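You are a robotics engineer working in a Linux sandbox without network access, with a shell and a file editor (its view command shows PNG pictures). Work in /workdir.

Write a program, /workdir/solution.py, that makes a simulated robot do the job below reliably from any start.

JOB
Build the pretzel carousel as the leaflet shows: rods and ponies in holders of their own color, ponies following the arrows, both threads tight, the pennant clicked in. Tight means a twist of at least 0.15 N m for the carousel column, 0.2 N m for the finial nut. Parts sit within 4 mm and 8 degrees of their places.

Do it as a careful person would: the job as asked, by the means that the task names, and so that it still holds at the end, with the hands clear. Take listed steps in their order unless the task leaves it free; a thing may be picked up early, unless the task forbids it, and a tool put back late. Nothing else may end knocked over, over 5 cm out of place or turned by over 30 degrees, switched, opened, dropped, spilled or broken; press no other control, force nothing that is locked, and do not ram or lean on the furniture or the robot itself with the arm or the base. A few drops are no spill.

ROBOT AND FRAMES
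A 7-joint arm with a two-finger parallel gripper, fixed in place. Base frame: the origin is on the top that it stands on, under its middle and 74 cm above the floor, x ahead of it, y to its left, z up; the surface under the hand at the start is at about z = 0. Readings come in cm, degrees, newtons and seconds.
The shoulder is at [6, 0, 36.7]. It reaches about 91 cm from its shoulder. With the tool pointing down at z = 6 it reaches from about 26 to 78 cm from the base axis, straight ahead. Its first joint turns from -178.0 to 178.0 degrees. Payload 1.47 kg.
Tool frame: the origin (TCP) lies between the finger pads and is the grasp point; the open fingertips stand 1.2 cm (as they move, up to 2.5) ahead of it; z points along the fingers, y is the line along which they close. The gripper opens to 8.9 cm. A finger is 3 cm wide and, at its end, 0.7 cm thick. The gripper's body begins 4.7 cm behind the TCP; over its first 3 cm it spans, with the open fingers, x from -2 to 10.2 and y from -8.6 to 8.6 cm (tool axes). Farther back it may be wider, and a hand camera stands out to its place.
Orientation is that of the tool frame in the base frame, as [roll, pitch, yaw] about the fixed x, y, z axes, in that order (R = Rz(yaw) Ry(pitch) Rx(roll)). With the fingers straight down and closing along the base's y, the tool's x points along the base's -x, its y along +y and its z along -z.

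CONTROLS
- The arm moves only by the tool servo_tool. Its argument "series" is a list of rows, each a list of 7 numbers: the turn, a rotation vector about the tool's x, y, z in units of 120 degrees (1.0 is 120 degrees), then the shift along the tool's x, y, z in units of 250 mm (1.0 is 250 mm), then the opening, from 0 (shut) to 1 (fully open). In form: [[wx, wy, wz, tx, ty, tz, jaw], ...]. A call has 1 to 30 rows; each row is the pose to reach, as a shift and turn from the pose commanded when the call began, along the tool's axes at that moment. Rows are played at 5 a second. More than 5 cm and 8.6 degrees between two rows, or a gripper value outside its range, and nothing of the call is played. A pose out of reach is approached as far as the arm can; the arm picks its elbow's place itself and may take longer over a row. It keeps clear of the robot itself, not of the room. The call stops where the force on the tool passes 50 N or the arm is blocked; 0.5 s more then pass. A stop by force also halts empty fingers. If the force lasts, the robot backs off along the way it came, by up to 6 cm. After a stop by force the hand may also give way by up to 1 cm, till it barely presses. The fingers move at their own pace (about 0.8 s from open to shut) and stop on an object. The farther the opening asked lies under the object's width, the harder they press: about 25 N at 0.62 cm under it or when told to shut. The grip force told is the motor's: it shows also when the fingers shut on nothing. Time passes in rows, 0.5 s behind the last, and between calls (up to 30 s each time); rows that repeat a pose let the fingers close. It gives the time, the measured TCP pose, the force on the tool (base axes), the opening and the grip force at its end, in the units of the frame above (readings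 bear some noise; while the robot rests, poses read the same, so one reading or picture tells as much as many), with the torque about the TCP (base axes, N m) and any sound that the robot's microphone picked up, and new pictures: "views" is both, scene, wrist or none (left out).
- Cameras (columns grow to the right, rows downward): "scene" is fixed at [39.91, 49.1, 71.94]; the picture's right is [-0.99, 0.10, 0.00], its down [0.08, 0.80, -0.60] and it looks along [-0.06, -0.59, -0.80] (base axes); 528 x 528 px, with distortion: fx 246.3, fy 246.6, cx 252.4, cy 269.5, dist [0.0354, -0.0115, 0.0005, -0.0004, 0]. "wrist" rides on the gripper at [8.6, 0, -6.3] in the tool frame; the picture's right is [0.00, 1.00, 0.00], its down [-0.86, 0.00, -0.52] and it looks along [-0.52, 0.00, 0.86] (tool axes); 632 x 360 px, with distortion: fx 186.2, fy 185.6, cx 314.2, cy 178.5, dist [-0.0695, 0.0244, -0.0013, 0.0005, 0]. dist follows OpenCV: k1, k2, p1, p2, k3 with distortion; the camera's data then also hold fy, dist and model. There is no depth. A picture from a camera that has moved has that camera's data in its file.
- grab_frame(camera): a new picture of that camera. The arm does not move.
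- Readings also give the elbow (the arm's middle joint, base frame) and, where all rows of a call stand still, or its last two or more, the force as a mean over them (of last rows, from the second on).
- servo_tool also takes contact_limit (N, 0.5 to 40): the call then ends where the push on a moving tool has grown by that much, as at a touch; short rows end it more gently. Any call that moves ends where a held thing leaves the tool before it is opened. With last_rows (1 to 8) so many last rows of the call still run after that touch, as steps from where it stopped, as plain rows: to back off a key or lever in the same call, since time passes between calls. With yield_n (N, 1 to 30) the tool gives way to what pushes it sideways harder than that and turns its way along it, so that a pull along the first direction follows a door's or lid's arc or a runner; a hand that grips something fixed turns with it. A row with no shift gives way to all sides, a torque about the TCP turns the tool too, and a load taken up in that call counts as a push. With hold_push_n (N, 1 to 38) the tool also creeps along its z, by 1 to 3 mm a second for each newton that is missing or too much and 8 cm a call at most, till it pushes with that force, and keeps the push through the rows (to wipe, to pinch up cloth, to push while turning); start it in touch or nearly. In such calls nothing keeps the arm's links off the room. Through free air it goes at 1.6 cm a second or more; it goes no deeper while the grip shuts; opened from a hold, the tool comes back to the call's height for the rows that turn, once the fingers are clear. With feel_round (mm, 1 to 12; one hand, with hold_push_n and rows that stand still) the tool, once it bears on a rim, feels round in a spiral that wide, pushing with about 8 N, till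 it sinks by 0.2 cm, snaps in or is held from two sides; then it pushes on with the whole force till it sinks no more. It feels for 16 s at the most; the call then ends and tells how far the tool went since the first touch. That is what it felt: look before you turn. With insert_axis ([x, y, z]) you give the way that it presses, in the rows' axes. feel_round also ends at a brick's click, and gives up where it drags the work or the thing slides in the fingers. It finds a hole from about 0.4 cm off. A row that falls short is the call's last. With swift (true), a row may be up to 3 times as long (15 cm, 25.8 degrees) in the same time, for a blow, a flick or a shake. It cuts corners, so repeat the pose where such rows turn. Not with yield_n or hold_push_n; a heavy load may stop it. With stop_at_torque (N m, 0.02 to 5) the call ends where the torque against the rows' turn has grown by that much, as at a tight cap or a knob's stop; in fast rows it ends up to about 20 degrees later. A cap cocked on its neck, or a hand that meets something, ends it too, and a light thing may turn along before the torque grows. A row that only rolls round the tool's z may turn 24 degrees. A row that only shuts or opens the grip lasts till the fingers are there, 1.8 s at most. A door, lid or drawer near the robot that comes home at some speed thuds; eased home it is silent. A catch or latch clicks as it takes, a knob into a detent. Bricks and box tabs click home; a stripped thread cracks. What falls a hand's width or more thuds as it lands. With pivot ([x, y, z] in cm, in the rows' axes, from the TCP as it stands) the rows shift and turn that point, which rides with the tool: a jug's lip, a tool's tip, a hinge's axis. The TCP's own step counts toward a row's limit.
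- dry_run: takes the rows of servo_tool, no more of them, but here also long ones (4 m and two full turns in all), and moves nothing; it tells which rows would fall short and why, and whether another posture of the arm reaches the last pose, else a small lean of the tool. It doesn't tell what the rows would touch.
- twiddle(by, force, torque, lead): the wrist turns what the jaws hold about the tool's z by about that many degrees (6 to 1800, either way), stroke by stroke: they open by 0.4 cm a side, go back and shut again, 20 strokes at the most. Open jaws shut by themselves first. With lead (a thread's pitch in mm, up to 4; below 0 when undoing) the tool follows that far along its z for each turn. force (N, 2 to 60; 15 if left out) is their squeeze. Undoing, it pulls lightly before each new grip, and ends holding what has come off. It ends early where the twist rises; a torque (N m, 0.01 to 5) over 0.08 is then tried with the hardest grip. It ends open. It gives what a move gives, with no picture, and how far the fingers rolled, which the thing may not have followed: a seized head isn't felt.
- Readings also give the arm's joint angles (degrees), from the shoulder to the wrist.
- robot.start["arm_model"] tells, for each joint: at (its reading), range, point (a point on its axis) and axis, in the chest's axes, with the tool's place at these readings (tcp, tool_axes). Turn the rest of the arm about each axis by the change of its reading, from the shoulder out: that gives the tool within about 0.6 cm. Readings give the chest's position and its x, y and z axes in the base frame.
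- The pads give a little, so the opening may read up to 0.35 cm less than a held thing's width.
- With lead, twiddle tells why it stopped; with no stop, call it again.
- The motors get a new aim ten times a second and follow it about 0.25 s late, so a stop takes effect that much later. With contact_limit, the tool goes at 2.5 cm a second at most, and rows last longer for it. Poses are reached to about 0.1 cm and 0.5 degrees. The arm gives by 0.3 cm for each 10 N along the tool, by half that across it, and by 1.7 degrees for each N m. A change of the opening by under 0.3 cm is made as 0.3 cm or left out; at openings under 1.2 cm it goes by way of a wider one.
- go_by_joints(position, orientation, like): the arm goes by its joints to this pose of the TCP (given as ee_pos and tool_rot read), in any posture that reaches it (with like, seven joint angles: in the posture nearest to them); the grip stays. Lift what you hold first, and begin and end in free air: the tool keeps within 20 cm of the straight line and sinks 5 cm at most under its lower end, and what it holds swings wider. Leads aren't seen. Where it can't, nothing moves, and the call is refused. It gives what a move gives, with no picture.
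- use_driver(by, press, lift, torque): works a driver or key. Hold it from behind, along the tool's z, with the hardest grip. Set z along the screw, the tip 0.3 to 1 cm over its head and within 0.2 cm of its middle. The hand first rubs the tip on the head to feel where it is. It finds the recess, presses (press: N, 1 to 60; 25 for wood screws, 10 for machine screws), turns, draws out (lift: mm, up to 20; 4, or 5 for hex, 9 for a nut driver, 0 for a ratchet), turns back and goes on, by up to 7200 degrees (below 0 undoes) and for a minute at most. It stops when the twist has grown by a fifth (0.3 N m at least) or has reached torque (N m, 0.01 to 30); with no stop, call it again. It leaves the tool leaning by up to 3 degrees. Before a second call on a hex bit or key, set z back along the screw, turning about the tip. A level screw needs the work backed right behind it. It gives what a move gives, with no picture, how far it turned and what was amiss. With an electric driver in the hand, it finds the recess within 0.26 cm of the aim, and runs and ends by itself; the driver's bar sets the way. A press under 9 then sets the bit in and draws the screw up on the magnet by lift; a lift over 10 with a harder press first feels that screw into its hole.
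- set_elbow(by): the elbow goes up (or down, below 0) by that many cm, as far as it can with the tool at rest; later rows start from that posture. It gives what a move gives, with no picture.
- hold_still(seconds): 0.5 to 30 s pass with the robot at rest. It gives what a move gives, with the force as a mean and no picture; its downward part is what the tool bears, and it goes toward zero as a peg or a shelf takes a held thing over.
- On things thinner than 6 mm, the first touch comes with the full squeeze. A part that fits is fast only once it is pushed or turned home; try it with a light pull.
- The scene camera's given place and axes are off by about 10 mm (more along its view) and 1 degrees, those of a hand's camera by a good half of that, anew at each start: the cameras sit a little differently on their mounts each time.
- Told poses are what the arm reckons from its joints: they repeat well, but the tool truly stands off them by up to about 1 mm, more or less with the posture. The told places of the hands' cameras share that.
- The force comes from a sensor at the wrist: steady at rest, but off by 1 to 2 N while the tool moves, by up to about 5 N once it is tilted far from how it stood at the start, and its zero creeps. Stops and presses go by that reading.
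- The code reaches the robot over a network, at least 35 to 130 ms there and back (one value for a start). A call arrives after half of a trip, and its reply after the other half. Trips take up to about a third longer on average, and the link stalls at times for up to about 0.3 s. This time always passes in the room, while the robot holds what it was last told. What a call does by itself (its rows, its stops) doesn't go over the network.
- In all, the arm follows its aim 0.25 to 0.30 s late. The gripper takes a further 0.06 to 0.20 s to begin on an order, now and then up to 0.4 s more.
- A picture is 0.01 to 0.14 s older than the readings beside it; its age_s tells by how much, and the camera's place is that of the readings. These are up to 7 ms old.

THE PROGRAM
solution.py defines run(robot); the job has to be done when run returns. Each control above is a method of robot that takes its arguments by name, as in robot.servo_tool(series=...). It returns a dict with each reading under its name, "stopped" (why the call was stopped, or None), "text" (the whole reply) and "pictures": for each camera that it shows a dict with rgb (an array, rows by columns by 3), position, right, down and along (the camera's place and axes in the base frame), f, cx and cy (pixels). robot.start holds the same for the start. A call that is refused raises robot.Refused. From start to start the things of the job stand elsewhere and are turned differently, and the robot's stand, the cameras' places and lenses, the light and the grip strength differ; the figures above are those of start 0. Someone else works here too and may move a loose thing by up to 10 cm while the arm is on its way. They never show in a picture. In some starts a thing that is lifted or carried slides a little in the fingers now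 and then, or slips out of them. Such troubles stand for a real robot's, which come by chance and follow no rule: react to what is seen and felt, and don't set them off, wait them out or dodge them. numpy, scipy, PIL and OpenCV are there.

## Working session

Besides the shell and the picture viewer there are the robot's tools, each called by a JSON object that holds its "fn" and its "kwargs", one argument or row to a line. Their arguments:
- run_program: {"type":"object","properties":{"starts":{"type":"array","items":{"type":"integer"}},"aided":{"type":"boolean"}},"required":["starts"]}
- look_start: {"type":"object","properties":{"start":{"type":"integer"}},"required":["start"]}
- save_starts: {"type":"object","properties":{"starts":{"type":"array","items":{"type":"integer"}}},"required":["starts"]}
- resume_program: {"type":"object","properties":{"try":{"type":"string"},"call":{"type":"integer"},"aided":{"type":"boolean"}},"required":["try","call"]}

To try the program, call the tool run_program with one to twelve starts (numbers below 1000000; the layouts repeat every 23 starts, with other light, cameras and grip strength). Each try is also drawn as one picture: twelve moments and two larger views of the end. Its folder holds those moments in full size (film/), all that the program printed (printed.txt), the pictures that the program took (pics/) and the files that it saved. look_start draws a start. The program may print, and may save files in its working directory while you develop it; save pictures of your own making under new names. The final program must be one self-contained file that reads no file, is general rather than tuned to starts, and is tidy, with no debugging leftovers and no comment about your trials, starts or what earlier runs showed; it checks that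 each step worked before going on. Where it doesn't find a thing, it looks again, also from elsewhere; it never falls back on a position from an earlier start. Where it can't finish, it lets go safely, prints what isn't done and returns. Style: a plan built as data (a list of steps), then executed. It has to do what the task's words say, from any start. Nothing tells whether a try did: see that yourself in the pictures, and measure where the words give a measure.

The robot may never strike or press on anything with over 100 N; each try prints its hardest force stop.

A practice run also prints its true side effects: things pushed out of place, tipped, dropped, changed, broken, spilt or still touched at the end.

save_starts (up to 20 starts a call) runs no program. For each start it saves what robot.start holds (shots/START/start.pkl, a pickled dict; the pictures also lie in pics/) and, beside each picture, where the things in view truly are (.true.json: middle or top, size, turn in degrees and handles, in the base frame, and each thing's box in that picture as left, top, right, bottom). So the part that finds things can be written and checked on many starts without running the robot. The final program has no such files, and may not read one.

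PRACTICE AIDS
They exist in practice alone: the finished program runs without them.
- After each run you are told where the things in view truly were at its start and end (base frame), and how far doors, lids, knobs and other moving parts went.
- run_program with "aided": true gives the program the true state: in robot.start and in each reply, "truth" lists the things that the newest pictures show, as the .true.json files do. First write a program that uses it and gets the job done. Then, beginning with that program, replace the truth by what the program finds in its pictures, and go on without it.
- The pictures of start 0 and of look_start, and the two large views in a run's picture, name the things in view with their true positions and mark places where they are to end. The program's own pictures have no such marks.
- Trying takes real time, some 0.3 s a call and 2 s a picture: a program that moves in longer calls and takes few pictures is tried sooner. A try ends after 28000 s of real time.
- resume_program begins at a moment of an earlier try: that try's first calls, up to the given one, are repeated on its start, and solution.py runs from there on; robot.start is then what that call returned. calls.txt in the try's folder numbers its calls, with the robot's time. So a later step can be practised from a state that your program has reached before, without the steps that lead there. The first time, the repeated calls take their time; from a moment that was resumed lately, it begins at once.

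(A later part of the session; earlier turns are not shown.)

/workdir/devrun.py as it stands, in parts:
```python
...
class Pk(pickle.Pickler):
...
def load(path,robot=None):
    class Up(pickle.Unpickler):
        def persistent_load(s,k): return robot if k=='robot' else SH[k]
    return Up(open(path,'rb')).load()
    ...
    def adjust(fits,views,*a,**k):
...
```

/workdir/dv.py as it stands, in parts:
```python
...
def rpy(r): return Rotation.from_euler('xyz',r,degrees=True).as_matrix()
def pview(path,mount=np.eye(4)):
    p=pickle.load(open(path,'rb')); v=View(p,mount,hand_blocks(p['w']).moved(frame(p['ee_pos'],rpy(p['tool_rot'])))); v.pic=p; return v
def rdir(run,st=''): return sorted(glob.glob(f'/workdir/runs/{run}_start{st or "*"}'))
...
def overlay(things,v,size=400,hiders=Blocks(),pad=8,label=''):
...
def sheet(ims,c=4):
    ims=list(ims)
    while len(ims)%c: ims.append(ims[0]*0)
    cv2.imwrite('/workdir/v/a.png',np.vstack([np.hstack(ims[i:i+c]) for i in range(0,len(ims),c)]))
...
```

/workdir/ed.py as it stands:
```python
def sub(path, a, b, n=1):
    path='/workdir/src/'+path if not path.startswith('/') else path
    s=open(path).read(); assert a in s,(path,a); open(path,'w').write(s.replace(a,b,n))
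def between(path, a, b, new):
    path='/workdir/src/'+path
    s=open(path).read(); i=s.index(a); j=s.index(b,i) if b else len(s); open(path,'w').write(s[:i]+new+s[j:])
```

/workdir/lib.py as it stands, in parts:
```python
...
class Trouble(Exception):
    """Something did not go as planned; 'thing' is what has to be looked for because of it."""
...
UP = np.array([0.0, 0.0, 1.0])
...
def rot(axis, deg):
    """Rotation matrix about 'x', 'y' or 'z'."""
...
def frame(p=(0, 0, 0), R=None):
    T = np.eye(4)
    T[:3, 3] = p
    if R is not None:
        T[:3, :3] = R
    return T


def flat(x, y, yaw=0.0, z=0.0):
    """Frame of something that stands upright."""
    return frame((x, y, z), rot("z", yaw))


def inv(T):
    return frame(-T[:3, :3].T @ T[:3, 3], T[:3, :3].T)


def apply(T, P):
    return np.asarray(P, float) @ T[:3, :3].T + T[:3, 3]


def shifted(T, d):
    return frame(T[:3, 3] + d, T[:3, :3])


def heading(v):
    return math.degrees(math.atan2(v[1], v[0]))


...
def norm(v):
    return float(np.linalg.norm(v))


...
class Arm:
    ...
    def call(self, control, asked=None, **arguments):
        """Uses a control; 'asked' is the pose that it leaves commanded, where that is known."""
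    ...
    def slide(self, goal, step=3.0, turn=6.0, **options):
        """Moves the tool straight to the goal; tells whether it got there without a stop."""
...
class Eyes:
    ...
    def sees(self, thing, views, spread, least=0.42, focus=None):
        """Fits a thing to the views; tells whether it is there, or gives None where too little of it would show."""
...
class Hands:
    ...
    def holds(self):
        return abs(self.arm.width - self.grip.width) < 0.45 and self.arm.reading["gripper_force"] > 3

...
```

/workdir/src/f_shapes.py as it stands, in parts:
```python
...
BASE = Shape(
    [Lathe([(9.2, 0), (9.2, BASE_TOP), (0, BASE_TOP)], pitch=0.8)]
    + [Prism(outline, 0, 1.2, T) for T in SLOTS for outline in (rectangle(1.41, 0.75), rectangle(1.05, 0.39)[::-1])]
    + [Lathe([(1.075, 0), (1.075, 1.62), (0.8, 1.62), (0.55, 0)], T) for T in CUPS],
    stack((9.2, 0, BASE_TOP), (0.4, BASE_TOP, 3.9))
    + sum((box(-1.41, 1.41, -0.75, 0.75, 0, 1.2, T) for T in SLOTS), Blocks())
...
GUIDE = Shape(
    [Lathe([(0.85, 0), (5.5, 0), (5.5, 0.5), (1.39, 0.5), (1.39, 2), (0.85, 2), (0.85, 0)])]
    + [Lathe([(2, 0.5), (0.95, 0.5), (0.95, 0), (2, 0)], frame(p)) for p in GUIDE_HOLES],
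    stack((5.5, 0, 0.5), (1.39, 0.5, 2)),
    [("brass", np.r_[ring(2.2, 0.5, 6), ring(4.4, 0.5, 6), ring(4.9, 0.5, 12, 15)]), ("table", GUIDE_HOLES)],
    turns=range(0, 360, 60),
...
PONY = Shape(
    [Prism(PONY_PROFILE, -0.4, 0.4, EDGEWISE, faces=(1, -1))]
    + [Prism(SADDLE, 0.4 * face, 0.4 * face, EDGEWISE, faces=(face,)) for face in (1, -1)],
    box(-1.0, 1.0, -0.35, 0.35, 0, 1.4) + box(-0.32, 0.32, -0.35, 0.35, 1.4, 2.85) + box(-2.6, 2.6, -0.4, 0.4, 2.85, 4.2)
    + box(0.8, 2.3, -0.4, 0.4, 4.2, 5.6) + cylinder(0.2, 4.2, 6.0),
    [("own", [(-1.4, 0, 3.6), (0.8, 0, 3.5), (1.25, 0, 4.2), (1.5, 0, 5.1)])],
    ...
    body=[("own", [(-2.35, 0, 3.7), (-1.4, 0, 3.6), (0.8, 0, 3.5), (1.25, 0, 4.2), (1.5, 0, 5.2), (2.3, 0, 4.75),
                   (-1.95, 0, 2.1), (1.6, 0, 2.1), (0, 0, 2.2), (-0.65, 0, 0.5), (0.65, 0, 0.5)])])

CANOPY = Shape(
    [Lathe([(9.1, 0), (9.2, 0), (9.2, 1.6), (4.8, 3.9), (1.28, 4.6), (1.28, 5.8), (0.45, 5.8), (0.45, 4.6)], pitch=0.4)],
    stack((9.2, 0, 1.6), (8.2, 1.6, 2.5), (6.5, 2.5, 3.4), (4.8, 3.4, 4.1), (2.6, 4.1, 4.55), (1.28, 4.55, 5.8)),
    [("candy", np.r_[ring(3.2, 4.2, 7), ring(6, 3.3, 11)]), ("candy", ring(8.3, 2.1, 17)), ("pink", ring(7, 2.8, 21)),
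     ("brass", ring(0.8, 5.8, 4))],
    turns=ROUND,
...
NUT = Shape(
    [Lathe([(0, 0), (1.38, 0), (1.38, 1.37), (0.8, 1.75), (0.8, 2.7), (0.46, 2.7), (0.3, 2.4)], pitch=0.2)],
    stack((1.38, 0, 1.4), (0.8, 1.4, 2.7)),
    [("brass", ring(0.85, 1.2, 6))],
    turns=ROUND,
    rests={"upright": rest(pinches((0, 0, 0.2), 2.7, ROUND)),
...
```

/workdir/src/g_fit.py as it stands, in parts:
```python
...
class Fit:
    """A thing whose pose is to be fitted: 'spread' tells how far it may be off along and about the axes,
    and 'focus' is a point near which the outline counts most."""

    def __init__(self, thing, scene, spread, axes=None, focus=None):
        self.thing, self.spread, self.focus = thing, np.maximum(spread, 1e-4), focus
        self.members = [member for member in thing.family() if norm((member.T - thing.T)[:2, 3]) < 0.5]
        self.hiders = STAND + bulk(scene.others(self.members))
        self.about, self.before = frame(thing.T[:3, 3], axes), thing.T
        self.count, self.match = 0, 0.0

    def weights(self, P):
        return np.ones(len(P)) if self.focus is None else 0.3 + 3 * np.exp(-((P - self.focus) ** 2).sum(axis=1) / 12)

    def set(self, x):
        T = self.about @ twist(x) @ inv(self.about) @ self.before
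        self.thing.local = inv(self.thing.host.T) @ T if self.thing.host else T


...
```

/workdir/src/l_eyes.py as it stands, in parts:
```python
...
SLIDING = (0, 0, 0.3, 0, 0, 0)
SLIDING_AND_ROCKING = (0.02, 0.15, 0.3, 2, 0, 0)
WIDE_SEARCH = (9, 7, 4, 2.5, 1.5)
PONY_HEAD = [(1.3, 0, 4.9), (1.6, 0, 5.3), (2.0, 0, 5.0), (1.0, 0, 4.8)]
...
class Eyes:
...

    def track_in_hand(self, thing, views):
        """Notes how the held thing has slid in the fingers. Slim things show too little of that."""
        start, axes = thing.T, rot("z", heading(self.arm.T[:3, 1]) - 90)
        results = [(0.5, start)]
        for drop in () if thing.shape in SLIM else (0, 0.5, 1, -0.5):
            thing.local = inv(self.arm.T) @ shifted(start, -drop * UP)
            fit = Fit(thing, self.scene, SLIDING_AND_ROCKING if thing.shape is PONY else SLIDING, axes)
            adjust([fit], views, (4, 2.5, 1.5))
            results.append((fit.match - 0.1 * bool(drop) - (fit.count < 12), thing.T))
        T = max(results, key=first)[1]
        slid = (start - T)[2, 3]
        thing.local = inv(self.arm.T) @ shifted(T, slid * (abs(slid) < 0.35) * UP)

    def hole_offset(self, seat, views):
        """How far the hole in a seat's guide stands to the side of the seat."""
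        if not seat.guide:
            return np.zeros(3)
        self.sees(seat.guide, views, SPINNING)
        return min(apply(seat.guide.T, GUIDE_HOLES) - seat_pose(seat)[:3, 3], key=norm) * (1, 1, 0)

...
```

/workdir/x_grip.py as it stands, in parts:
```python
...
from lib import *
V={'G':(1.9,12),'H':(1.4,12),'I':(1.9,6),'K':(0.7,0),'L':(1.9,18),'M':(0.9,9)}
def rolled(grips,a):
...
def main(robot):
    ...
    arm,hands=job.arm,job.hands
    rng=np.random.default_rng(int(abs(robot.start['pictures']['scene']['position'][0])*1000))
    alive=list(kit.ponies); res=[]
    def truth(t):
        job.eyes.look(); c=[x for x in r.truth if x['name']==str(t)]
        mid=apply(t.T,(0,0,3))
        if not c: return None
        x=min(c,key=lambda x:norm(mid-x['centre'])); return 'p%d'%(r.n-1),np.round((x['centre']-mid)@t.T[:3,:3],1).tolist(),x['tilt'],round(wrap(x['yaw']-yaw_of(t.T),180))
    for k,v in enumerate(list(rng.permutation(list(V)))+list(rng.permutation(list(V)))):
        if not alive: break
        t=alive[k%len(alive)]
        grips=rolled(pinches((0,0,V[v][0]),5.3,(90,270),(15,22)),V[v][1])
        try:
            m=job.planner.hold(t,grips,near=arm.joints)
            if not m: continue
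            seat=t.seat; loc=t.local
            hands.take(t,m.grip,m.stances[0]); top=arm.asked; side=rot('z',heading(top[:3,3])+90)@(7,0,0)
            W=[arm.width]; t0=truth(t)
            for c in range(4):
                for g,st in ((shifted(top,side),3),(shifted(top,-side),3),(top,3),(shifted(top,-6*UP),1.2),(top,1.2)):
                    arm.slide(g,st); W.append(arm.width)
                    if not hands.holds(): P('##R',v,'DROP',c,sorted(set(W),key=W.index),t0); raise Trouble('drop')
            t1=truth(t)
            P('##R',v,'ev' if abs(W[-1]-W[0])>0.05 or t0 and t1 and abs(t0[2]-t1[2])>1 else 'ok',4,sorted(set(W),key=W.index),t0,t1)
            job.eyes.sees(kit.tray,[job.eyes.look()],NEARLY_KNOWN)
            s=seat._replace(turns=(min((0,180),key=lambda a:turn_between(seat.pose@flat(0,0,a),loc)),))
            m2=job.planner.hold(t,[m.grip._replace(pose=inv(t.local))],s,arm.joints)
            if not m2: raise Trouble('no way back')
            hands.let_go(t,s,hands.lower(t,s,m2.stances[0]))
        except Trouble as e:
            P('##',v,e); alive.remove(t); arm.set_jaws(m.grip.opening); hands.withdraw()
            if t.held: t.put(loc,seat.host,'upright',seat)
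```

View /workdir/v/a.png

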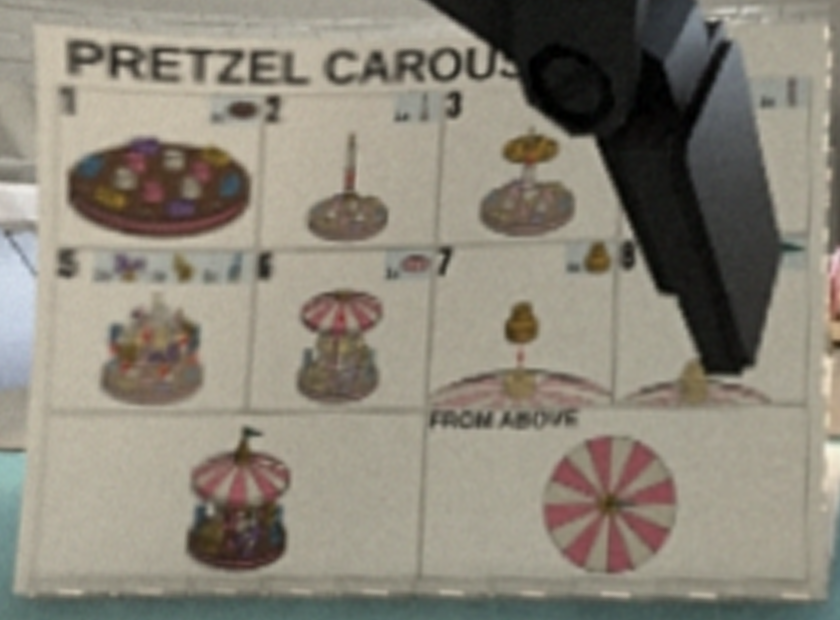

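```bash
cd /workdir && python3 - <<'E'
from ed import *
s=open('x_grip.py').read()
s=s.replace("V={'G':(1.9,12),'H':(1.4,12),'I':(1.9,6),'K':(0.7,0),'L':(1.9,18),'M':(0.9,9)}","V={'A':(1.9,0),'K':(0.7,0),'M':(0.9,9)}")
s=s.replace("list(rng.permutation(list(V)))+list(rng.permutation(list(V)))","sum((list(rng.permutation(list(V))) for _ in range(4)),[])")
a=s.index("            W=[arm.width]; t0=truth(t)"); b=s.index("            job.eyes.sees(kit.tray")
s=s[:a]+'''            w0=arm.width; t0=truth(t)
            for ph in rng.permutation(['still','slow','fast']):
                tt=arm.reading['time']
                while arm.reading['time']-tt<28 and hands.holds():
                    if ph=='still': arm.call('hold_still',arm.asked,seconds=10)
                    else:
                        for g in (shifted(top,side),shifted(top,-side),top):
                            if hands.holds(): arm.slide(g,0.4 if ph=='slow' else 3.5)
                dt=round(arm.reading['time']-tt)
                if not hands.holds(): P('##R',v,ph,'DROP',dt); raise Trouble('drop')
                t1=truth(t); ev=abs(arm.width-w0)>0.06 or bool(t0 and t1 and (abs(t0[2]-t1[2])>1 or norm(np.subtract(t0[1],t1[1]))>0.25))
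                P('##R',v,ph,'ev' if ev else 'ok',dt,w0,arm.width,t0,t1); t0,w0=t1,arm.width
'''+s[b:]
open('x_grip.py','w').write(s)
E
python3 -c "import x_grip"
```

```text
(no output)
```

{"fn": "run_program", "kwargs": {
  "starts": [0,12,19,4,5,2],
  "aided": true
}}

```text
start 0: the program ran to its end; ended at 1709 s after 733 calls; force stops 0; side effects: none; picture: runs/036_start0/film.png
truly, at the start (base frame, cm): carousel base middle [22.5, -6.1, 2.1], turned 90.0 degrees; rod guide middle [32.3, 11.3, 1.0], turned -90.0 degrees; pink pretzel rod middle [18.5, -21.2, 7.4], turned 89.0 degrees; white pretzel rod middle [29.9, -21.4, 7.4], turned 89.0 degrees; pink pretzel rod middle [22.3, -21.3, 7.4], turned 89.0 degrees; white pretzel rod middle [33.7, -21.5, 7.4], turned 89.0 degrees; pink pretzel rod middle [26.1, -21.3, 7.4], turned 89.0 degrees; white pretzel rod middle [37.5, -21.5, 7.4], turned 89.0 degrees; blue pony middle [18.1, -31.3, 4.0], turned -118.0 degrees; yellow pony middle [23.4, -34.1, 4.0], turned -118.0 degrees; purple pony middle [28.7, -36.9, 4.0], turned -118.0 degrees; blue pony middle [14.0, -38.9, 4.0], turned -118.0 degrees; yellow pony middle [19.3, -41.7, 4.0], turned -118.0 degrees; purple pony middle [24.6, -44.5, 4.0], turned -118.0 degrees; striped canopy middle [48.8, 32.1, 2.9], turned 166.0 degrees; carousel column middle [13.6, 35.5, 1.1], turned -161.0 degrees
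truly, at the end (base frame, cm): carousel base middle [22.5, -6.1, 2.1], turned 90.0 degrees; rod guide middle [32.3, 11.3, 1.0], turned -90.0 degrees; pink pretzel rod middle [18.5, -21.2, 7.4], turned 89.0 degrees; white pretzel rod middle [29.9, -21.4, 7.4], turned 89.0 degrees; pink pretzel rod middle [22.3, -21.3, 7.4], turned 89.0 degrees; white pretzel rod middle [33.7, -21.5, 7.4], turned 89.0 degrees; pink pretzel rod middle [26.1, -21.3, 7.4], turned 89.0 degrees; white pretzel rod middle [37.5, -21.5, 7.4], turned 89.0 degrees; blue pony middle [16.6, -31.6, 4.0], turned -118.0 degrees; yellow pony middle [22.3, -34.6, 4.0], turned -118.0 degrees; purple pony middle [27.6, -37.4, 4.0], turned -118.0 degrees; blue pony middle [12.6, -39.3, 4.0], turned -118.0 degrees; yellow pony middle [18.2, -42.1, 4.0], turned -117.0 degrees; purple pony middle [23.5, -45.0, 4.0], turned -118.0 degrees; striped canopy middle [48.8, 32.1, 2.9], turned 166.0 degrees; carousel column middle [13.6, 35.5, 1.1], turned -161.0 degrees

start 12: the program ran to its end; ended at 1818 s after 813 calls; force stops 0; side effects: none; picture: runs/036_start12/film.png
truly, at the start (base frame, cm): carousel base middle [33.4, 10.8, 2.1], turned -53.0 degrees; rod guide middle [19.8, 24.4, 1.0], turned 48.0 degrees; pink pretzel rod middle [38.3, -6.2, 7.4], turned 131.0 degrees; white pretzel rod middle [47.0, 1.2, 7.4], turned 131.0 degrees; pink pretzel rod middle [41.2, -3.7, 7.4], turned 131.0 degrees; white pretzel rod middle [49.9, 3.7, 7.4], turned 131.0 degrees; pink pretzel rod middle [44.1, -1.3, 7.4], turned 131.0 degrees; white pretzel rod middle [52.7, 6.2, 7.4], turned 131.0 degrees; blue pony middle [43.0, -17.3, 4.0], turned -78.0 degrees; yellow pony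 middle [48.8, -16.1, 4.0], turned -78.0 degrees; purple pony middle [54.7, -14.8, 4.0], turned -78.0 degrees; blue pony middle [44.7, -25.7, 4.0], turned -78.0 degrees; yellow pony middle [50.6, -24.5, 4.0], turned -78.0 degrees; purple pony middle [56.5, -23.3, 4.0], turned -78.0 degrees; striped canopy middle [8.3, 51.0, 2.9], turned 44.0 degrees; carousel column middle [22.7, 2.7, 1.1], turned 164.0 degrees
truly, at the end (base frame, cm): carousel base middle [33.4, 10.8, 2.1], turned -53.0 degrees; rod guide middle [19.8, 24.4, 1.0], turned 48.0 degrees; pink pretzel rod middle [38.3, -6.2, 7.4], turned 131.0 degrees; white pretzel rod middle [47.0, 1.2, 7.4], turned 131.0 degrees; pink pretzel rod middle [41.2, -3.7, 7.4], turned 131.0 degrees; white pretzel rod middle [49.9, 3.7, 7.4], turned 131.0 degrees; pink pretzel rod middle [44.1, -1.3, 7.4], turned 131.0 degrees; white pretzel rod middle [52.7, 6.2, 7.4], turned 131.0 degrees; blue pony middle [37.4, -18.5, 0.9], turned -58.0 degrees; yellow pony middle [47.1, -15.7, 4.0], turned -78.0 degrees; purple pony middle [52.9, -14.5, 4.0], turned -78.0 degrees; blue pony middle [42.7, -25.5, 4.0], turned -78.0 degrees; yellow pony middle [48.9, -24.1, 4.0], turned -78.0 degrees; purple pony middle [54.8, -22.9, 4.0], turned -79.0 degrees; striped canopy middle [8.3, 51.0, 2.9], turned 44.0 degrees; carousel column middle [22.7, 2.7, 1.1], turned 164.0 degrees

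start 19: the program ran to its end; ended at 1713 s after 764 calls; force stops 0; side effects: none; picture: runs/036_start19/film.png
truly, at the start (base frame, cm): carousel base middle [32.3, 36.0, 2.1], turned -86.0 degrees; rod guide middle [34.8, 56.5, 1.0], turned -165.0 degrees; pink pretzel rod middle [20.9, 21.8, 7.4], turned 87.0 degrees; white pretzel rod middle [32.3, 21.2, 7.4], turned 87.0 degrees; pink pretzel rod middle [24.7, 21.6, 7.4], turned 87.0 degrees; white pretzel rod middle [36.1, 21.0, 7.4], turned 87.0 degrees; pink pretzel rod middle [28.5, 21.4, 7.4], turned 87.0 degrees; white pretzel rod middle [39.9, 20.8, 7.4], turned 87.0 degrees; blue pony middle [28.3, 1.9, 4.0], turned -54.0 degrees; yellow pony middle [33.1, 5.4, 4.0], turned -54.0 degrees; purple pony middle [37.9, 9.0, 4.0], turned -54.0 degrees; blue pony middle [33.3, -5.1, 4.0], turned -54.0 degrees; yellow pony middle [38.2, -1.5, 4.0], turned -54.0 degrees; purple pony middle [43.0, 2.0, 4.0], turned -54.0 degrees; striped canopy middle [33.2, 77.6, 2.9], turned 54.0 degrees; carousel column middle [14.8, 33.2, 1.1], turned 4.0 degrees
truly, at the end (base frame, cm): carousel base middle [32.3, 36.0, 2.1], turned -86.0 degrees; rod guide middle [34.8, 56.5, 1.0], turned -165.0 degrees; pink pretzel rod middle [20.9, 21.8, 7.4], turned 87.0 degrees; white pretzel rod middle [32.3, 21.2, 7.4], turned 87.0 degrees; pink pretzel rod middle [24.7, 21.6, 7.4], turned 87.0 degrees; white pretzel rod middle [36.1, 21.0, 7.4], turned 87.0 degrees; pink pretzel rod middle [28.5, 21.4, 7.4], turned 87.0 degrees; white pretzel rod middle [39.9, 20.8, 7.4], turned 87.0 degrees; blue pony middle [31.3, -2.0, 1.4], turned 11.0 degrees; yellow pony middle [32.7, 4.5, 4.0], turned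 -53.0 degrees; purple pony middle [37.5, 8.0, 4.0], turned -55.0 degrees; blue pony middle [26.6, -7.8, 0.4], turned -105.0 degrees; yellow pony middle [37.7, -2.4, 4.0], turned -53.0 degrees; purple pony middle [42.5, 1.2, 4.0], turned -53.0 degrees; striped canopy middle [33.2, 77.6, 2.9], turned 54.0 degrees; carousel column middle [14.8, 33.2, 1.1], turned 4.0 degrees

start 4: the program ran to its end; ended at 1446 s after 645 calls; force stops 0; side effects: none; picture: runs/036_start4/film.png
truly, at the start (base frame, cm): carousel base middle [35.2, -26.1, 2.1], turned 180.0 degrees; rod guide middle [56.5, -33.5, 1.0], turned -167.0 degrees; pink pretzel rod middle [18.9, -21.5, 7.4], turned 4.0 degrees; white pretzel rod middle [19.7, -32.9, 7.4], turned 4.0 degrees; pink pretzel rod middle [19.1, -25.3, 7.4], turned 4.0 degrees; white pretzel rod middle [20.0, -36.7, 7.4], turned 4.0 degrees; pink pretzel rod middle [19.4, -29.1, 7.4], turned 4.0 degrees; white pretzel rod middle [20.2, -40.5, 7.4], turned 4.0 degrees; blue pony middle [9.3, -20.2, 4.0], turned 178.0 degrees; yellow pony middle [9.1, -26.2, 4.0], turned 178.0 degrees; purple pony middle [8.9, -32.2, 4.0], turned 178.0 degrees; blue pony middle [0.7, -20.0, 4.0], turned 178.0 degrees; yellow pony middle [0.5, -26.0, 4.0], turned 178.0 degrees; purple pony middle [0.3, -32.0, 4.0], turned 178.0 degrees; striped canopy middle [79.6, -41.2, 2.9], turned -129.0 degrees; carousel column middle [74.1, -20.9, 1.1], turned -106.0 degrees
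truly, at the end (base frame, cm): carousel base middle [35.2, -26.1, 2.1], turned 180.0 degrees; rod guide middle [56.5, -33.5, 1.0], turned -167.0 degrees; pink pretzel rod middle [18.9, -21.5, 7.4], turned 4.0 degrees; white pretzel rod middle [19.7, -32.9, 7.4], turned 4.0 degrees; pink pretzel rod middle [19.1, -25.3, 7.4], turned 4.0 degrees; white pretzel rod middle [20.0, -36.7, 7.4], turned 4.0 degrees; pink pretzel rod middle [19.4, -29.1, 7.4], turned 4.0 degrees; white pretzel rod middle [20.2, -40.5, 7.4], turned 4.0 degrees; blue pony middle [9.0, -19.7, 4.0], turned 178.0 degrees; yellow pony middle [8.8, -25.7, 4.0], turned 178.0 degrees; purple pony middle [10.0, -36.0, 0.9], turned 156.0 degrees; blue pony middle [0.4, -19.4, 4.0], turned 179.0 degrees; yellow pony middle [-6.6, -32.8, 0.4], turned -108.0 degrees; purple pony middle [-0.7, -37.0, 0.4], turned -163.0 degrees; striped canopy middle [79.6, -41.2, 2.9], turned -129.0 degrees; carousel column middle [74.1, -20.9, 1.1], turned -106.0 degrees

start 5: the program ran to its end; ended at 1394 s after 628 calls; force stops 0; side effects: none; picture: runs/036_start5/film.png
truly, at the start (base frame, cm): carousel base middle [31.0, 34.9, 2.1], turned -82.0 degrees; rod guide middle [31.9, 55.8, 1.0], turned -103.0 degrees; pink pretzel rod middle [21.3, 16.5, 7.4], turned 95.0 degrees; white pretzel rod middle [32.7, 17.5, 7.4], turned 95.0 degrees; pink pretzel rod middle [25.1, 16.8, 7.4], turned 95.0 degrees; white pretzel rod middle [36.5, 17.8, 7.4], turned 95.0 degrees; pink pretzel rod middle [28.9, 17.2, 7.4], turned 95.0 degrees; white pretzel rod middle [40.3, 18.1, 7.4], turned 95.0 degrees; blue pony middle [25.3, 4.6, 4.0], turned -101.0 degrees; yellow pony middle [31.2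, 3.5, 4.0], turned -101.0 degrees; purple pony middle [37.1, 2.3, 4.0], turned -101.0 degrees; blue pony middle [23.7, -3.8, 4.0], turned -101.0 degrees; yellow pony middle [29.6, -5.0, 4.0], turned -101.0 degrees; purple pony middle [35.4, -6.1, 4.0], turned -101.0 degrees; striped canopy middle [35.6, 76.8, 2.9], turned -144.0 degrees; carousel column middle [13.1, 37.9, 1.1], turned 40.0 degrees
truly, at the end (base frame, cm): carousel base middle [31.0, 34.9, 2.1], turned -82.0 degrees; rod guide middle [31.9, 55.8, 1.0], turned -103.0 degrees; pink pretzel rod middle [21.3, 16.5, 7.4], turned 95.0 degrees; white pretzel rod middle [32.7, 17.5, 7.4], turned 95.0 degrees; pink pretzel rod middle [25.1, 16.8, 7.4], turned 95.0 degrees; white pretzel rod middle [36.5, 17.8, 7.4], turned 95.0 degrees; pink pretzel rod middle [28.9, 17.2, 7.4], turned 95.0 degrees; white pretzel rod middle [40.3, 18.1, 7.4], turned 95.0 degrees; blue pony middle [24.6, 4.7, 4.0], turned -104.0 degrees; yellow pony middle [34.1, 2.3, 2.1], turned -105.0 degrees; purple pony middle [38.8, 2.2, 1.7], turned -97.0 degrees; blue pony middle [22.6, -3.7, 4.0], turned -103.0 degrees; yellow pony middle [28.4, -5.2, 4.0], turned -103.0 degrees; purple pony middle [34.2, -6.6, 4.0], turned -104.0 degrees; striped canopy middle [35.6, 76.8, 2.9], turned -144.0 degrees; carousel column middle [13.1, 37.9, 1.1], turned 40.0 degrees

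start 2: the program ran to its end; ended at 859 s after 388 calls; force stops 0; side effects: none; picture: runs/036_start2/film.png
truly, at the start (base frame, cm): carousel base middle [25.0, 28.5, 2.1], turned 0.0 degrees; rod guide middle [6.9, 35.1, 1.0], turned 116.0 degrees; pink pretzel rod middle [41.4, 18.6, 7.4], turned -176.0 degrees; white pretzel rod middle [40.5, 30.0, 7.4], turned -176.0 degrees; pink pretzel rod middle [41.1, 22.4, 7.4], turned -176.0 degrees; white pretzel rod middle [40.2, 33.8, 7.4], turned -176.0 degrees; pink pretzel rod middle [40.8, 26.2, 7.4], turned -176.0 degrees; white pretzel rod middle [39.9, 37.6, 7.4], turned -176.0 degrees; blue pony middle [50.9, 27.3, 4.0], turned -9.0 degrees; yellow pony middle [51.8, 33.2, 4.0], turned -9.0 degrees; purple pony middle [52.7, 39.1, 4.0], turned -9.0 degrees; blue pony middle [59.4, 26.0, 4.0], turned -9.0 degrees; yellow pony middle [60.3, 31.9, 4.0], turned -9.0 degrees; purple pony middle [61.2, 37.9, 4.0], turned -9.0 degrees; striped canopy middle [-19.2, 39.5, 2.9], turned -39.0 degrees; carousel column middle [18.4, 40.5, 1.1], turned -2.0 degrees
truly, at the end (base frame, cm): carousel base middle [25.0, 28.5, 2.1], turned 0.0 degrees; rod guide middle [6.9, 35.1, 1.0], turned 116.0 degrees; pink pretzel rod middle [41.4, 18.6, 7.4], turned -176.0 degrees; white pretzel rod middle [40.5, 30.0, 7.4], turned -176.0 degrees; pink pretzel rod middle [41.1, 22.4, 7.4], turned -176.0 degrees; white pretzel rod middle [40.2, 33.8, 7.4], turned -176.0 degrees; pink pretzel rod middle [40.8, 26.2, 7.4], turned -176.0 degrees; white pretzel rod middle [39.9, 37.6, 7.4], turned -176.0 degrees; blue pony middle [51.5, 27.2, 4.0], turned -9.0 degrees; yellow pony middle [52.4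, 33.2, 4.0], turned -10.0 degrees; purple pony middle [53.4, 51.3, 0.4], turned -57.0 degrees; blue pony middle [57.7, 31.5, 2.0], turned -53.0 degrees; yellow pony middle [52.1, 48.6, 1.0], turned 124.0 degrees; purple pony middle [61.9, 37.7, 4.0], turned -10.0 degrees; striped canopy middle [-19.2, 39.5, 2.9], turned -39.0 degrees; carousel column middle [18.4, 40.5, 1.1], turned -2.0 degrees
```

```bash
cd /workdir && cat > t_gr.py <<'E'
import sys,glob,collections
R=[(f.split('start')[1].split('/')[0],*l.split()[1:5],l) for f in glob.glob('runs/%s_*/log.txt'%sys.argv[1]) for l in open(f) if l.startswith('##R')]
for k in (0,1,2):
    C=collections.defaultdict(collections.Counter)
    for r in R: C[r[k]][r[3]]+=1; C[r[k]]['s']+=int(r[4])
    for a in sorted(C): print(a,dict(C[a]))
for r in sorted(R,key=lambda r:r[1:3]):
    if r[3]!='ok': print(r[0],r[5][4:].strip().replace(', ',',').replace('-0.0','0'))
E
python3 t_gr.py 036;  cat runs/036_*/log.txt | grep "^## " | sort | uniq -c
```

```text
0 {'ok': 36, 's': 1167}
12 {'ok': 36, 's': 1185}
19 {'ok': 36, 's': 1165}
2 {'ok': 11, 's': 481, 'ev': 3, 'DROP': 3}
4 {'ev': 3, 's': 927, 'ok': 25, 'DROP': 1}
5 {'ok': 23, 's': 893, 'ev': 4}
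A {'ok': 60, 's': 2192, 'ev': 7, 'DROP': 1}
K {'ok': 46, 's': 1569, 'ev': 2, 'DROP': 1}
M {'ok': 61, 's': 2057, 'DROP': 2, 'ev': 1}
fast {'ok': 50, 's': 1792, 'ev': 8, 'DROP': 3}
slow {'ok': 56, 's': 2074, 'ev': 2, 'DROP': 1}
still {'ok': 61, 's': 1952}
4 A fast ev 31 5.24 5.16 ('p16',[0,-0.1,-0.2],5,0) ('p17',[0.0,-0.1,-0.4],9,0)
5 A fast ev 31 5.29 5.24 ('p23',[0,0,0],1,1) ('p24',[0,0.1,-0.1],5,1)
5 A fast ev 32 5.29 5.21 ('p92',[0.1,0,0.1],2,0) ('p93',[0.0,0,-0.1],8,1)
2 A fast ev 28 5.29 5.25 ('p17',[0.0,0.0,0.0],1,0) ('p18',[0.0,0,-0.2],5,0)
2 A fast ev 30 5.29 5.14 ('p54',[0,-0.1,0.1],2,-1) ('p55',[0,0,0],10,-1)
2 A fast DROP 6
4 A slow ev 35 5.32 5.24 ('p15',[-0.1,-0.1,0.0],0,0) ('p16',[0,-0.1,-0.2],5,0)
5 A slow ev 36 5.24 5.21 ('p24',[0,0.1,-0.1],5,1) ('p25',[0.1,0,-0.2],8,1)
4 K fast ev 30 5.24 5.24 ('p50',[0,-0.1,0.0],2,0) ('p51',[0,-0.1,0],5,0)
2 K fast ev 28 5.25 5.22 ('p32',[0,0.0,0.1],2,0) ('p33',[0,0.1,-0.2],7,0)
2 K slow DROP 4
4 M fast DROP 13
5 M fast ev 31 5.16 5.13 ('p73',[-0.1,0.0,0],0,0) ('p74',[0.1,0.0,0.4],2,0)
2 M fast DROP 20
      1 ## A drop
      4 ## A the blue pony doesn't go in
      5 ## A the purple pony doesn't go in
      1 ## K drop
      1 ## K go_by_joints was refused: it found no way there; nothing moved
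      1 ## K the blue pony doesn't go in
      1 ## K the purple pony doesn't go in
      1 ## K the purple pony is not where it was
      1 ## K the yellow pony doesn't go in
      2 ## M drop
      1 ## M something is in the way
      3 ## M the blue pony doesn't go in
```

```bash
cd /workdir
cat t_held.py | head -30; cat src/c_view.py; cat ed.py
```

```text
import sys; sys.path.insert(0,'/workdir')
from dv import *
import devrun,os
def held_cases(runs):
    out=[]
    for d in runs:
        for f in sorted(glob.glob(d+'/s[0-9]*.pkl')):
            e=devrun.load(f)
            if e.arm.guests: out.append((d,f[-7:-4],e.arm.guests[0].name))
    return out
def case(d,n):
    e=devrun.load(d+'/s%s.pkl'%n); v=pview(d+'/p%s.pkl'%n,e.mount); return e,v,e.arm.guests[0]
if not os.path.exists('held032.pkl'): pickle.dump(held_cases(rdir('032')),open('held032.pkl','wb'))
CASES=pickle.load(open('held032.pkl','rb'))
if __name__=='__main__':
    K=70; xs=np.arange(-3.2,3.2,1/K); zs=np.arange(6.6,-0.6,-1/K); acc={1:[],-1:[]}
    for d,n,name in CASES:
        if name!='pony': continue
        e,v,t=case(d,n); eye=apply(inv(t.T),v.eye)
        if e.arm.width<3 or t.T[2,3]<4 or abs(eye[2]-3.5)>5.5: continue
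        s=int(np.sign(eye[1])); P=np.stack(np.broadcast_arrays(xs[None],0.4*s,zs[:,None]),-1)
        uv=v.project(apply(t.T,P)); im=sample(v.smooth,uv); g=np.sqrt(sum((cv2.Sobel(np.log(im+4),cv2.CV_32F,*a,ksize=5)**2).sum(2) for a in((1,0),(0,1))))
        acc[s].append((im,g,sample(v.likeness(t.colour),uv))); print(d[-7:],n,t.colour,eye.round(1),end=' | ')
    ims=[]
    for s in acc:
        if not acc[s]: continue
        g=np.median([a[1] for a in acc[s]],0); im=np.repeat(np.uint8(255*np.clip(g/np.percentile(g,98),0,1))[...,None],3,2)
        for x in np.arange(-3,3.1,1): cv2.line(im,(int((x+3.2)*K),0),(int((x+3.2)*K),999),(90,50,0),1)
        for z in range(0,7): cv2.line(im,(0,int((6.6-z)*K)),(999,int((6.6-z)*K)),(90,50,0),1)
        cv2.polylines(im,[np.int32([((x+3.2)*K,(6.6-z)*K) for x,z in PONY_PROFILE])],True,(0,0,255),1)
# ---------------------------------------------------------------- pictures

ROD_COLOURS = ("pink", "white")
PONY_COLOURS = ("blue", "yellow", "purple")

# Relative to the table top: the two ends of a stretch in (greenness, blueness), and bounds of lightness.
COLOURS = {"table": ((0.0, 0.02), (-0.015, -0.05), -9, 9),
           "white": ((-0.11, -0.08), (-0.16, -0.21), -0.15, 9),
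           "pink": ((-0.27, -0.2), (-0.48, -0.33), -0.5, 9),
           "brown": ((-0.15, -0.25), (-0.17, -0.47), -9, -0.25),
           "wood": ((-0.05, -0.3), (-0.05, -0.43), -0.7, 9),
           "yellow": ((0.02, -0.43), (0.32, -0.85), -9, 9),
           "blue": ((-0.11, 0.04), (-0.07, 0.2), -9, 9),
           "purple": ((-0.3, -0.08), (-0.48, -0.04), -9, 9),
           "green": ((0.12, 0.03), (0.45, 0.35), -9, 9),
           "dark": ((-0.13, -0.1), (-0.15, -0.15), -9, -0.7)}
MIXED = {"candy": ROD_COLOURS, "paint": PONY_COLOURS, "brass": ("yellow",), "baked": ("brown", "wood")}


def likenesses(tone):
    """From 0 to 1 for each named colour: how well tones, taken relative to the table's, agree with it."""
    apart = {}
    for colour, (a, b, darkest, lightest) in COLOURS.items():
        d, stretch = tone[..., :2] - np.float32(a), np.float32(b) - np.float32(a)
        d -= np.clip(d @ stretch / (stretch @ stretch), 0, 1)[..., None] * stretch
        beyond = np.maximum(0, np.maximum(darkest - tone[..., 2], tone[..., 2] - lightest))
        apart[colour] = (d[..., 0] ** 2 + d[..., 1] ** 2) / 0.045 ** 2 + (beyond / 0.12) ** 2
    nearest = np.min(list(apart.values()), axis=0)
    likeness = {colour: np.exp(0.44 * nearest - 0.5 * d) for colour, d in apart.items()}
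    return likeness | {name: np.max([likeness[c] for c in colours], axis=0) for name, colours in MIXED.items()}


def tones(rgb):
    """Greenness, blueness and lightness, as logarithms."""
    r, g, b = np.moveaxis(np.log(rgb + 4), -1, 0)
    return np.stack([g - (r + b) / 2, (b - r) / 2, (r + g + b) / 3], axis=-1)


def is_teal(tone):
    return (tone[..., 0] > 0.06) & (tone[..., 0] < 0.25) & (tone[..., 1] > 0) & (tone[..., 1] < 0.3)


class View:
    """One picture with its camera, and the blocks of the gripper and its load that stand in it."""

    def __init__(self, picture, mount=np.eye(4), gripper=Blocks(), load=Blocks(), teal_before=(0.13, 0.11, 4.85)):
        self.rgb = np.asarray(picture["rgb"])
        u, _, vt = np.linalg.svd(np.array([picture["right"], picture["down"], picture["along"]], float).T)
        self.told = frame(picture["position"], u @ vt)
        self.T = self.told @ mount
        self.focal = np.array([picture["f"], picture.get("fy", picture["f"])], float)
        self.centre = np.array([picture["cx"], picture["cy"]], float)
        self.dist = np.array(picture.get("dist", np.zeros(5)), float)
        self.gripper, self.hand = gripper, gripper + load
        self.smooth = cv2.GaussianBlur(np.float32(self.rgb), (0, 0), 0.6)
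        tone = tones(self.smooth)
        teal = is_teal(tone)
        self.teal = np.median(tone[teal], axis=0) if teal.mean() > 0.05 else teal_before
        self.tone = (tone - self.teal).astype(np.float32)

    @property
    def eye(self):
        return self.T[:3, 3]

    def colours(self):
        return {colour: np.uint8(255 * likeness) for colour, likeness in likenesses(self.tone).items()}

    def likeness(self, colour):
        return self.colours[colour] / np.float32(255)

    def project(self, P, T=None):
        """Pixels of the points; far outside the picture for what lies behind or beside the camera."""
        q = apply(inv(self.T if T is None else T), P)
        depth = np.maximum(q[..., 2], 1e-3)
        x, y = np.clip(q[..., 0] / depth, -2.4, 2.4), np.clip(q[..., 1] / depth, -1.6, 1.6)
        k1, k2, p1, p2, k3 = self.dist[:5]
        r2 = x * x + y * y
        gain = 1 + r2 * (k1 + r2 * (k2 + r2 * k3))
        uv = np.stack([x * gain + 2 * p1 * x * y + p2 * (r2 + 2 * x * x),
                       y * gain + p1 * (r2 + 2 * y * y) + 2 * p2 * x * y], axis=-1) * self.focal + self.centre
        return np.where(((q[..., 2] > 1e-3) & (np.abs(x) < 2.4) & (np.abs(y) < 1.6))[..., None], uv, -1e3)

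    def inside(self, uv, border=3):
        rows, columns = self.rgb.shape[:2]
        return ((uv >= border) & (uv < np.array([columns, rows]) - 1 - border)).all(axis=-1)

    def rays(self, uv):
        camera = np.array([[self.focal[0], 0, self.centre[0]], [0, self.focal[1], self.centre[1]], [0, 0, 1]])
        n = cv2.undistortPointsIter(np.asarray(uv, float).reshape(-1, 1, 2), camera, self.dist, None, None,
                                    (cv2.TERM_CRITERIA_COUNT, 20, 0)).reshape(-1, 2)
        return np.c_[n, np.ones(len(n))] @ self.T[:3, :3].T


def sample(image, uv):
    """Values of an image at the pixels uv (any shape), interpolated."""
    flat_uv = uv.reshape(-1, 2).astype(np.float32)
    n = len(flat_uv)
    padded = np.zeros((n // 1000 + 1, 1000, 2), np.float32)
    padded.reshape(-1, 2)[:n] = flat_uv
    out = cv2.remap(image, padded, None, cv2.INTER_LINEAR, borderMode=cv2.BORDER_REPLICATE)
    return out.reshape((-1,) + image.shape[2:])[:n].reshape(uv.shape[:-1] + image.shape[2:])


def sub(path, a, b, n=1):
    path='/workdir/src/'+path if not path.startswith('/') else path
    s=open(path).read(); assert a in s,(path,a); open(path,'w').write(s.replace(a,b,n))
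def between(path, a, b, new):
    path='/workdir/src/'+path
    s=open(path).read(); i=s.index(a); j=s.index(b,i) if b else len(s); open(path,'w').write(s[:i]+new+s[j:])
```

```bash
cd /workdir && cat > t_hand2.py <<'E'
from dv import *
import devrun,os,copy
def mount_of(st):
    d=(rdir('033',st)+rdir('032',st))[0]; return devrun.load(sorted(glob.glob(d+'/job*.pkl'))[0])
if not os.path.exists('hand2.pkl'):
    C=[]
    for d in rdir('033'):
        loc=None
        for f in sorted(glob.glob(d+'/s[0-9]*.pkl')):
            e=devrun.load(f); t=next(iter(e.arm.guests),None)
            if not t or t.shape is not PONY: loc=None; continue
            if loc is None: loc=t.local
            if e.arm.width>5 and t.T[2,2]>.8: C.append((d,int(f[-7:-4]),loc,t.colour,e.mount))
    for d in rdir('034')+rdir('036')+rdir('035'):
        m=mount_of(d.split('start')[1]).eyes.mount; loc=None; keep=0
        for f in sorted(glob.glob(d+'/p[0-9]*.pkl')):
            p=pickle.load(open(f,'rb')); H=frame(p['ee_pos'],rpy(p['tool_rot']))
            x=[x for x in p['truth'] if 'pony' in x['name'] and norm(x['centre']-H[:3,3])<3]
            if not(5<p['w']<5.4 and x): loc=None; continue
            x=x[0]
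            if loc is None and x['tilt']<2: loc=inv(H)@flat(*x['centre'][:2],x['yaw'],x['centre'][2]-3); keep=0
            if loc is not None and (x['tilt']>2 or norm(apply(H@loc,(0,0,3))-x['centre'])>.3): C.append((d,int(f[-7:-4]),loc,x['name'].split()[0],m))
    pickle.dump(C,open('hand2.pkl','wb'))
C=pickle.load(open('hand2.pkl','rb'))
E0=devrun.load(rdir('033','3')[0]+'/s062.pkl'); E0.scene.things=[]
def run(c):
    d,n,loc,col,m=c; v=pview(d+'/p%03d.pkl'%n,m); p=v.pic; e=E0; e.arm.reading=dict(ee_pos=p['ee_pos'],tool_rot=p['tool_rot'],gripper_width=p['w'])
    t=e.arm.guests[0]; t.local=loc; t.colour=col; T0=t.T
    x=[x for x in p['truth'] if col+' pony'==x['name'] and norm(x['centre']-e.arm.T[:3,3])<4]
    if not x: return None
    x=x[0]; e.track_in_hand(t,[v]); T=t.T
    err=(apply(T,(0,0,3))-x['centre'])@T[:3,:3]; tilt=np.degrees(np.arccos(min(1,T[2,2])))
    return err,tilt,x['tilt'],Rotation.from_matrix(T0[:3,:3].T@T[:3,:3]).as_rotvec(degrees=True),v,t
if __name__=='__main__':
    R=[];t0=time.time();ims=[]
    for c in C:
        r=run(c)
        if not r: continue
        R.append((*r[0],r[1]-r[2],r[2]))
        if abs(r[1]-r[2])>2.5 or np.abs(r[0]).max()>0.35:
            print(c[0][-11:],c[1],r[0],'tilt %.0f/%d'%r[1:3],r[3].round(0)); ims.append(overlay([r[5]],r[4],250,label=c[0][-11:]+' %d'%c[1]))
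    R=np.array(R); print(len(R),'%.2fs'%((time.time()-t0)/len(R)))
    for m in (R[:,4]<3,R[:,4]>=3): print(m.sum(),R[m].mean(0),R[m].std(0))
    if ims: sheet(ims[:20],5)
E
python3 - <<'E'
from ed import *
sub('f_shapes.py','''                   (-1.95, 0, 2.1), (1.6, 0, 2.1), (0, 0, 2.2), (-0.65, 0, 0.5), (0.65, 0, 0.5)])])''','''                   (-1.95, 0, 2.1), (1.6, 0, 2.1)]), ("brass", [(0, 0, 2.2), (-0.65, 0, 0.5), (0.65, 0, 0.5)])])''')
between('l_eyes.py','    def track_in_hand','    def hole_offset','''    def track_in_hand(self, thing, views):
        """Notes how the held thing has slid in the fingers, and how a pony has reared. Slim things show too little."""
        start, axes = thing.T, rot("z", heading(self.arm.T[:3, 1]) - 90)
        waist = apply(start, (0, 0, 3))
        results = [(0.5, start)]
        for drop, pitch in SLIPS.get(thing.shape, ()):
            thing.local = inv(self.arm.T) @ shifted(start @ frame((0, 0, 3), rot("y", -pitch)) @ frame((0, 0, -3)), -drop * UP)
            fit = Fit(thing, self.scene, SLIDING_AND_ROCKING if thing.shape is PONY else SLIDING, frame(waist, axes))
            adjust([fit], views, (4, 2.5, 1.5))
            results.append((fit.match - 0.1 * bool(drop or pitch) - (fit.count < 12), thing.T))
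            if results[-1][0] > 0.75:
                break
        T = max(results, key=first)[1]
        slid = (waist - apply(T, (0, 0, 3)))[2]
        thing.local = inv(self.arm.T) @ shifted(T, slid * (abs(slid) < 0.35) * UP)

''')
sub('l_eyes.py','SLIDING_AND_ROCKING = (0.02, 0.15, 0.3, 2, 0, 0)\n','''SLIDING_AND_ROCKING = (0.02, 0.15, 0.3, 4, 0.5, 0)
SLIPS = dict.fromkeys((BASE, GUIDE, CANOPY, NUT), [(drop, 0) for drop in (0, 0.5, 1, -0.5)])
SLIPS[PONY] = list(itertools.product((0, 0.5, -0.6), (0, 6, 12, 18)))
''')
sub('g_fit.py','''    """A thing whose pose is to be fitted: 'spread' tells how far it may be off along and about the axes,
    and 'focus' is a point near which the outline counts most."""

    def __init__(self, thing, scene, spread, axes=None, focus=None):''','''    """A thing whose pose is to be fitted: 'spread' tells how far it may be off along and about the axes of the frame
    'about', and 'focus' is a point near which the outline counts most."""

    def __init__(self, thing, scene, spread, about=None, focus=None):''')
sub('g_fit.py','self.about, self.before = frame(thing.T[:3, 3], axes), thing.T','self.about, self.before = frame(thing.T[:3, 3]) if about is None else about, thing.T')
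E
sh mk.sh; python3 t_hand2.py
```

```text
Traceback (most recent call last):
  File "/workdir/t_hand2.py", line 15, in <module>
    m=mount_of(d.split('start')[1]).eyes.mount; loc=None; keep=0
      ^^^^^^^^^^^^^^^^^^^^^^^^^^^^^^^^^^
AttributeError: 'tuple' object has no attribute 'eyes'
```

```bash
cd /workdir && sed -i "s#return devrun.load(sorted(glob.glob(d+'/job\*.pkl'))\[0\])#return devrun.load(sorted(glob.glob(d+'/s[0-9]*.pkl'))[-1])#; s#).eyes.mount#).mount#" t_hand2.py && python3 t_hand2.py
```

```text
/033_start1 79 [-0.06 -0.01 -0.16] tilt 15/21 [ 0.  0. -0.]
/033_start1 84 [-0.05 -0.03 -0.23] tilt 15/20 [ 0. -0.  0.]
/033_start1 85 [-0.06 -0.05 -0.33] tilt 15/20 [-0.  0. -0.]
/033_start1 88 [-0.04 -0.04 -0.32] tilt 0/12 [-0.  0.  0.]
/033_start1 96 [-0.04 -0.05  0.03] tilt 0/37 [-0. -0.  0.]
/033_start1 97 [-0.02  0.27 -0.2 ] tilt 0/42 [ 0. -0. -0.]
/033_start1 98 [-0.03  0.29 -0.2 ] tilt 0/42 [ 0. -0. -0.]
/033_start2 120 [-0.12 -0.    0.09] tilt 0/5 [0. 0. 0.]
/033_start2 121 [ 0.01 -0.08  0.1 ] tilt 2/5 [ 0. -2.  0.]
033_start22 112 [-0.    0.06  0.05] tilt 20/17 [  0. -13.   1.]
033_start22 116 [-0.05  0.05 -0.16] tilt 20/17 [  0. -14.  -1.]
033_start22 118 [-0.02  0.   -0.58] tilt 15/16 [-0. -0.  0.]
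033_start22 119 [-0.06  0.07 -1.12] tilt 0/12 [ 0.  0. -0.]
033_start22 120 [ 0.02  0.07 -1.15] tilt 0/12 [-0. -0.  0.]
/033_start3 78 [-0.05  0.08 -0.53] tilt 15/20 [-0. -0. -0.]
/033_start3 80 [-0.04 -0.02 -0.98] tilt 0/12 [-0.  0. -0.]
/033_start4 74 [-0.03  0.13 -0.18] tilt 15/19 [-0.  0. -0.]
/036_start4 22 [-0.03  0.08  0.35] tilt 0/10 [ 0. -0. -0.]
/036_start5 30 [-0.06 -0.    0.15] tilt 0/9 [-0. -0. -0.]
035_start16 16 [ 0.09 -0.18  0.7 ] tilt 0/7 [ 0. -0.  0.]
035_start16 17 [ 0.09 -0.18  0.7 ] tilt 0/7 [ 0. -0.  0.]
035_start16 18 [ 0.14 -0.17  0.76] tilt 0/7 [ 0.  0. -0.]
035_start16 19 [ 0.1  -0.12  0.7 ] tilt 0/7 [ 0.  0. -0.]
035_start16 20 [ 0.14 -0.18  0.67] tilt 0/6 [ 0.  0. -0.]
035_start16 91 [ 0.16 -0.12  0.7 ] tilt 1/8 [-0. -0. -0.]
035_start16 92 [ 0.08 -0.11  0.45] tilt 1/10 [-0. -0. -0.]
/035_start2 31 [ 0.    0.12 -0.03] tilt 4/8 [ 0. -4. -0.]
/035_start2 32 [0.1  0.12 0.7 ] tilt 0/8 [ 0.  0. -0.]
/035_start2 33 [0.02 0.15 0.65] tilt 0/8 [ 0. -0.  0.]
/035_start4 16 [0.11 0.05 0.3 ] tilt 0/3 [-0.  0. -0.]
/035_start4 17 [0.11 0.05 0.3 ] tilt 0/3 [-0.  0. -0.]
/035_start4 18 [0.1  0.04 0.27] tilt 0/3 [-0.  0. -0.]
/035_start4 19 [0.16 0.09 0.27] tilt 0/3 [-0.  1. -0.]
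/035_start4 82 [-0.11 -0.09 -0.39] tilt 0/2 [ 0.  0. -0.]
/035_start4 83 [-0.11 -0.09 -0.39] tilt 0/2 [ 0.  0. -0.]
/035_start4 84 [-0.03 -0.1  -0.43] tilt 0/2 [-0.  0.  0.]
/035_start4 85 [ 0.06 -0.05 -0.43] tilt 1/1 [ 0. -3. -0.]
/035_start4 86 [-0.03 -0.11 -0.45] tilt 2/1 [-0. -0.  0.]
/035_start5 30 [ 0.09 -0.11  0.22] tilt 4/7 [-0. -4.  0.]
/035_start5 31 [ 0.1  -0.11  0.22] tilt 4/7 [-0. -4.  0.]
/035_start5 32 [ 0.05 -0.09  0.21] tilt 4/7 [-0. -4.  0.]
/035_start5 33 [-0.04 -0.09  0.27] tilt 3/6 [ 0. -0. -0.]
/035_start5 34 [-0.06 -0.05  0.2 ] tilt 5/8 [ 0. -0.  0.]
/035_start5 78 [ 0.03 -0.09 -0.35] tilt 2/2 [-0. -2.  0.]
/035_start5 79 [ 0.03 -0.09 -0.35] tilt 2/2 [-0. -2.  0.]
/035_start5 80 [-0.02 -0.1  -0.37] tilt 2/2 [-0. -2. -0.]
/035_start5 81 [ 0.06 -0.1  -0.36] tilt 0/1 [-0. -2.  0.]
255 0.06s
126 [ 0.02 -0.   -0.04  0.15  0.9 ] [0.07 0.07 0.12 0.66 0.77]
129 [ 0.    0.    0.03 -2.26 11.21] [0.07 0.08 0.29 6.67 7.27]
```

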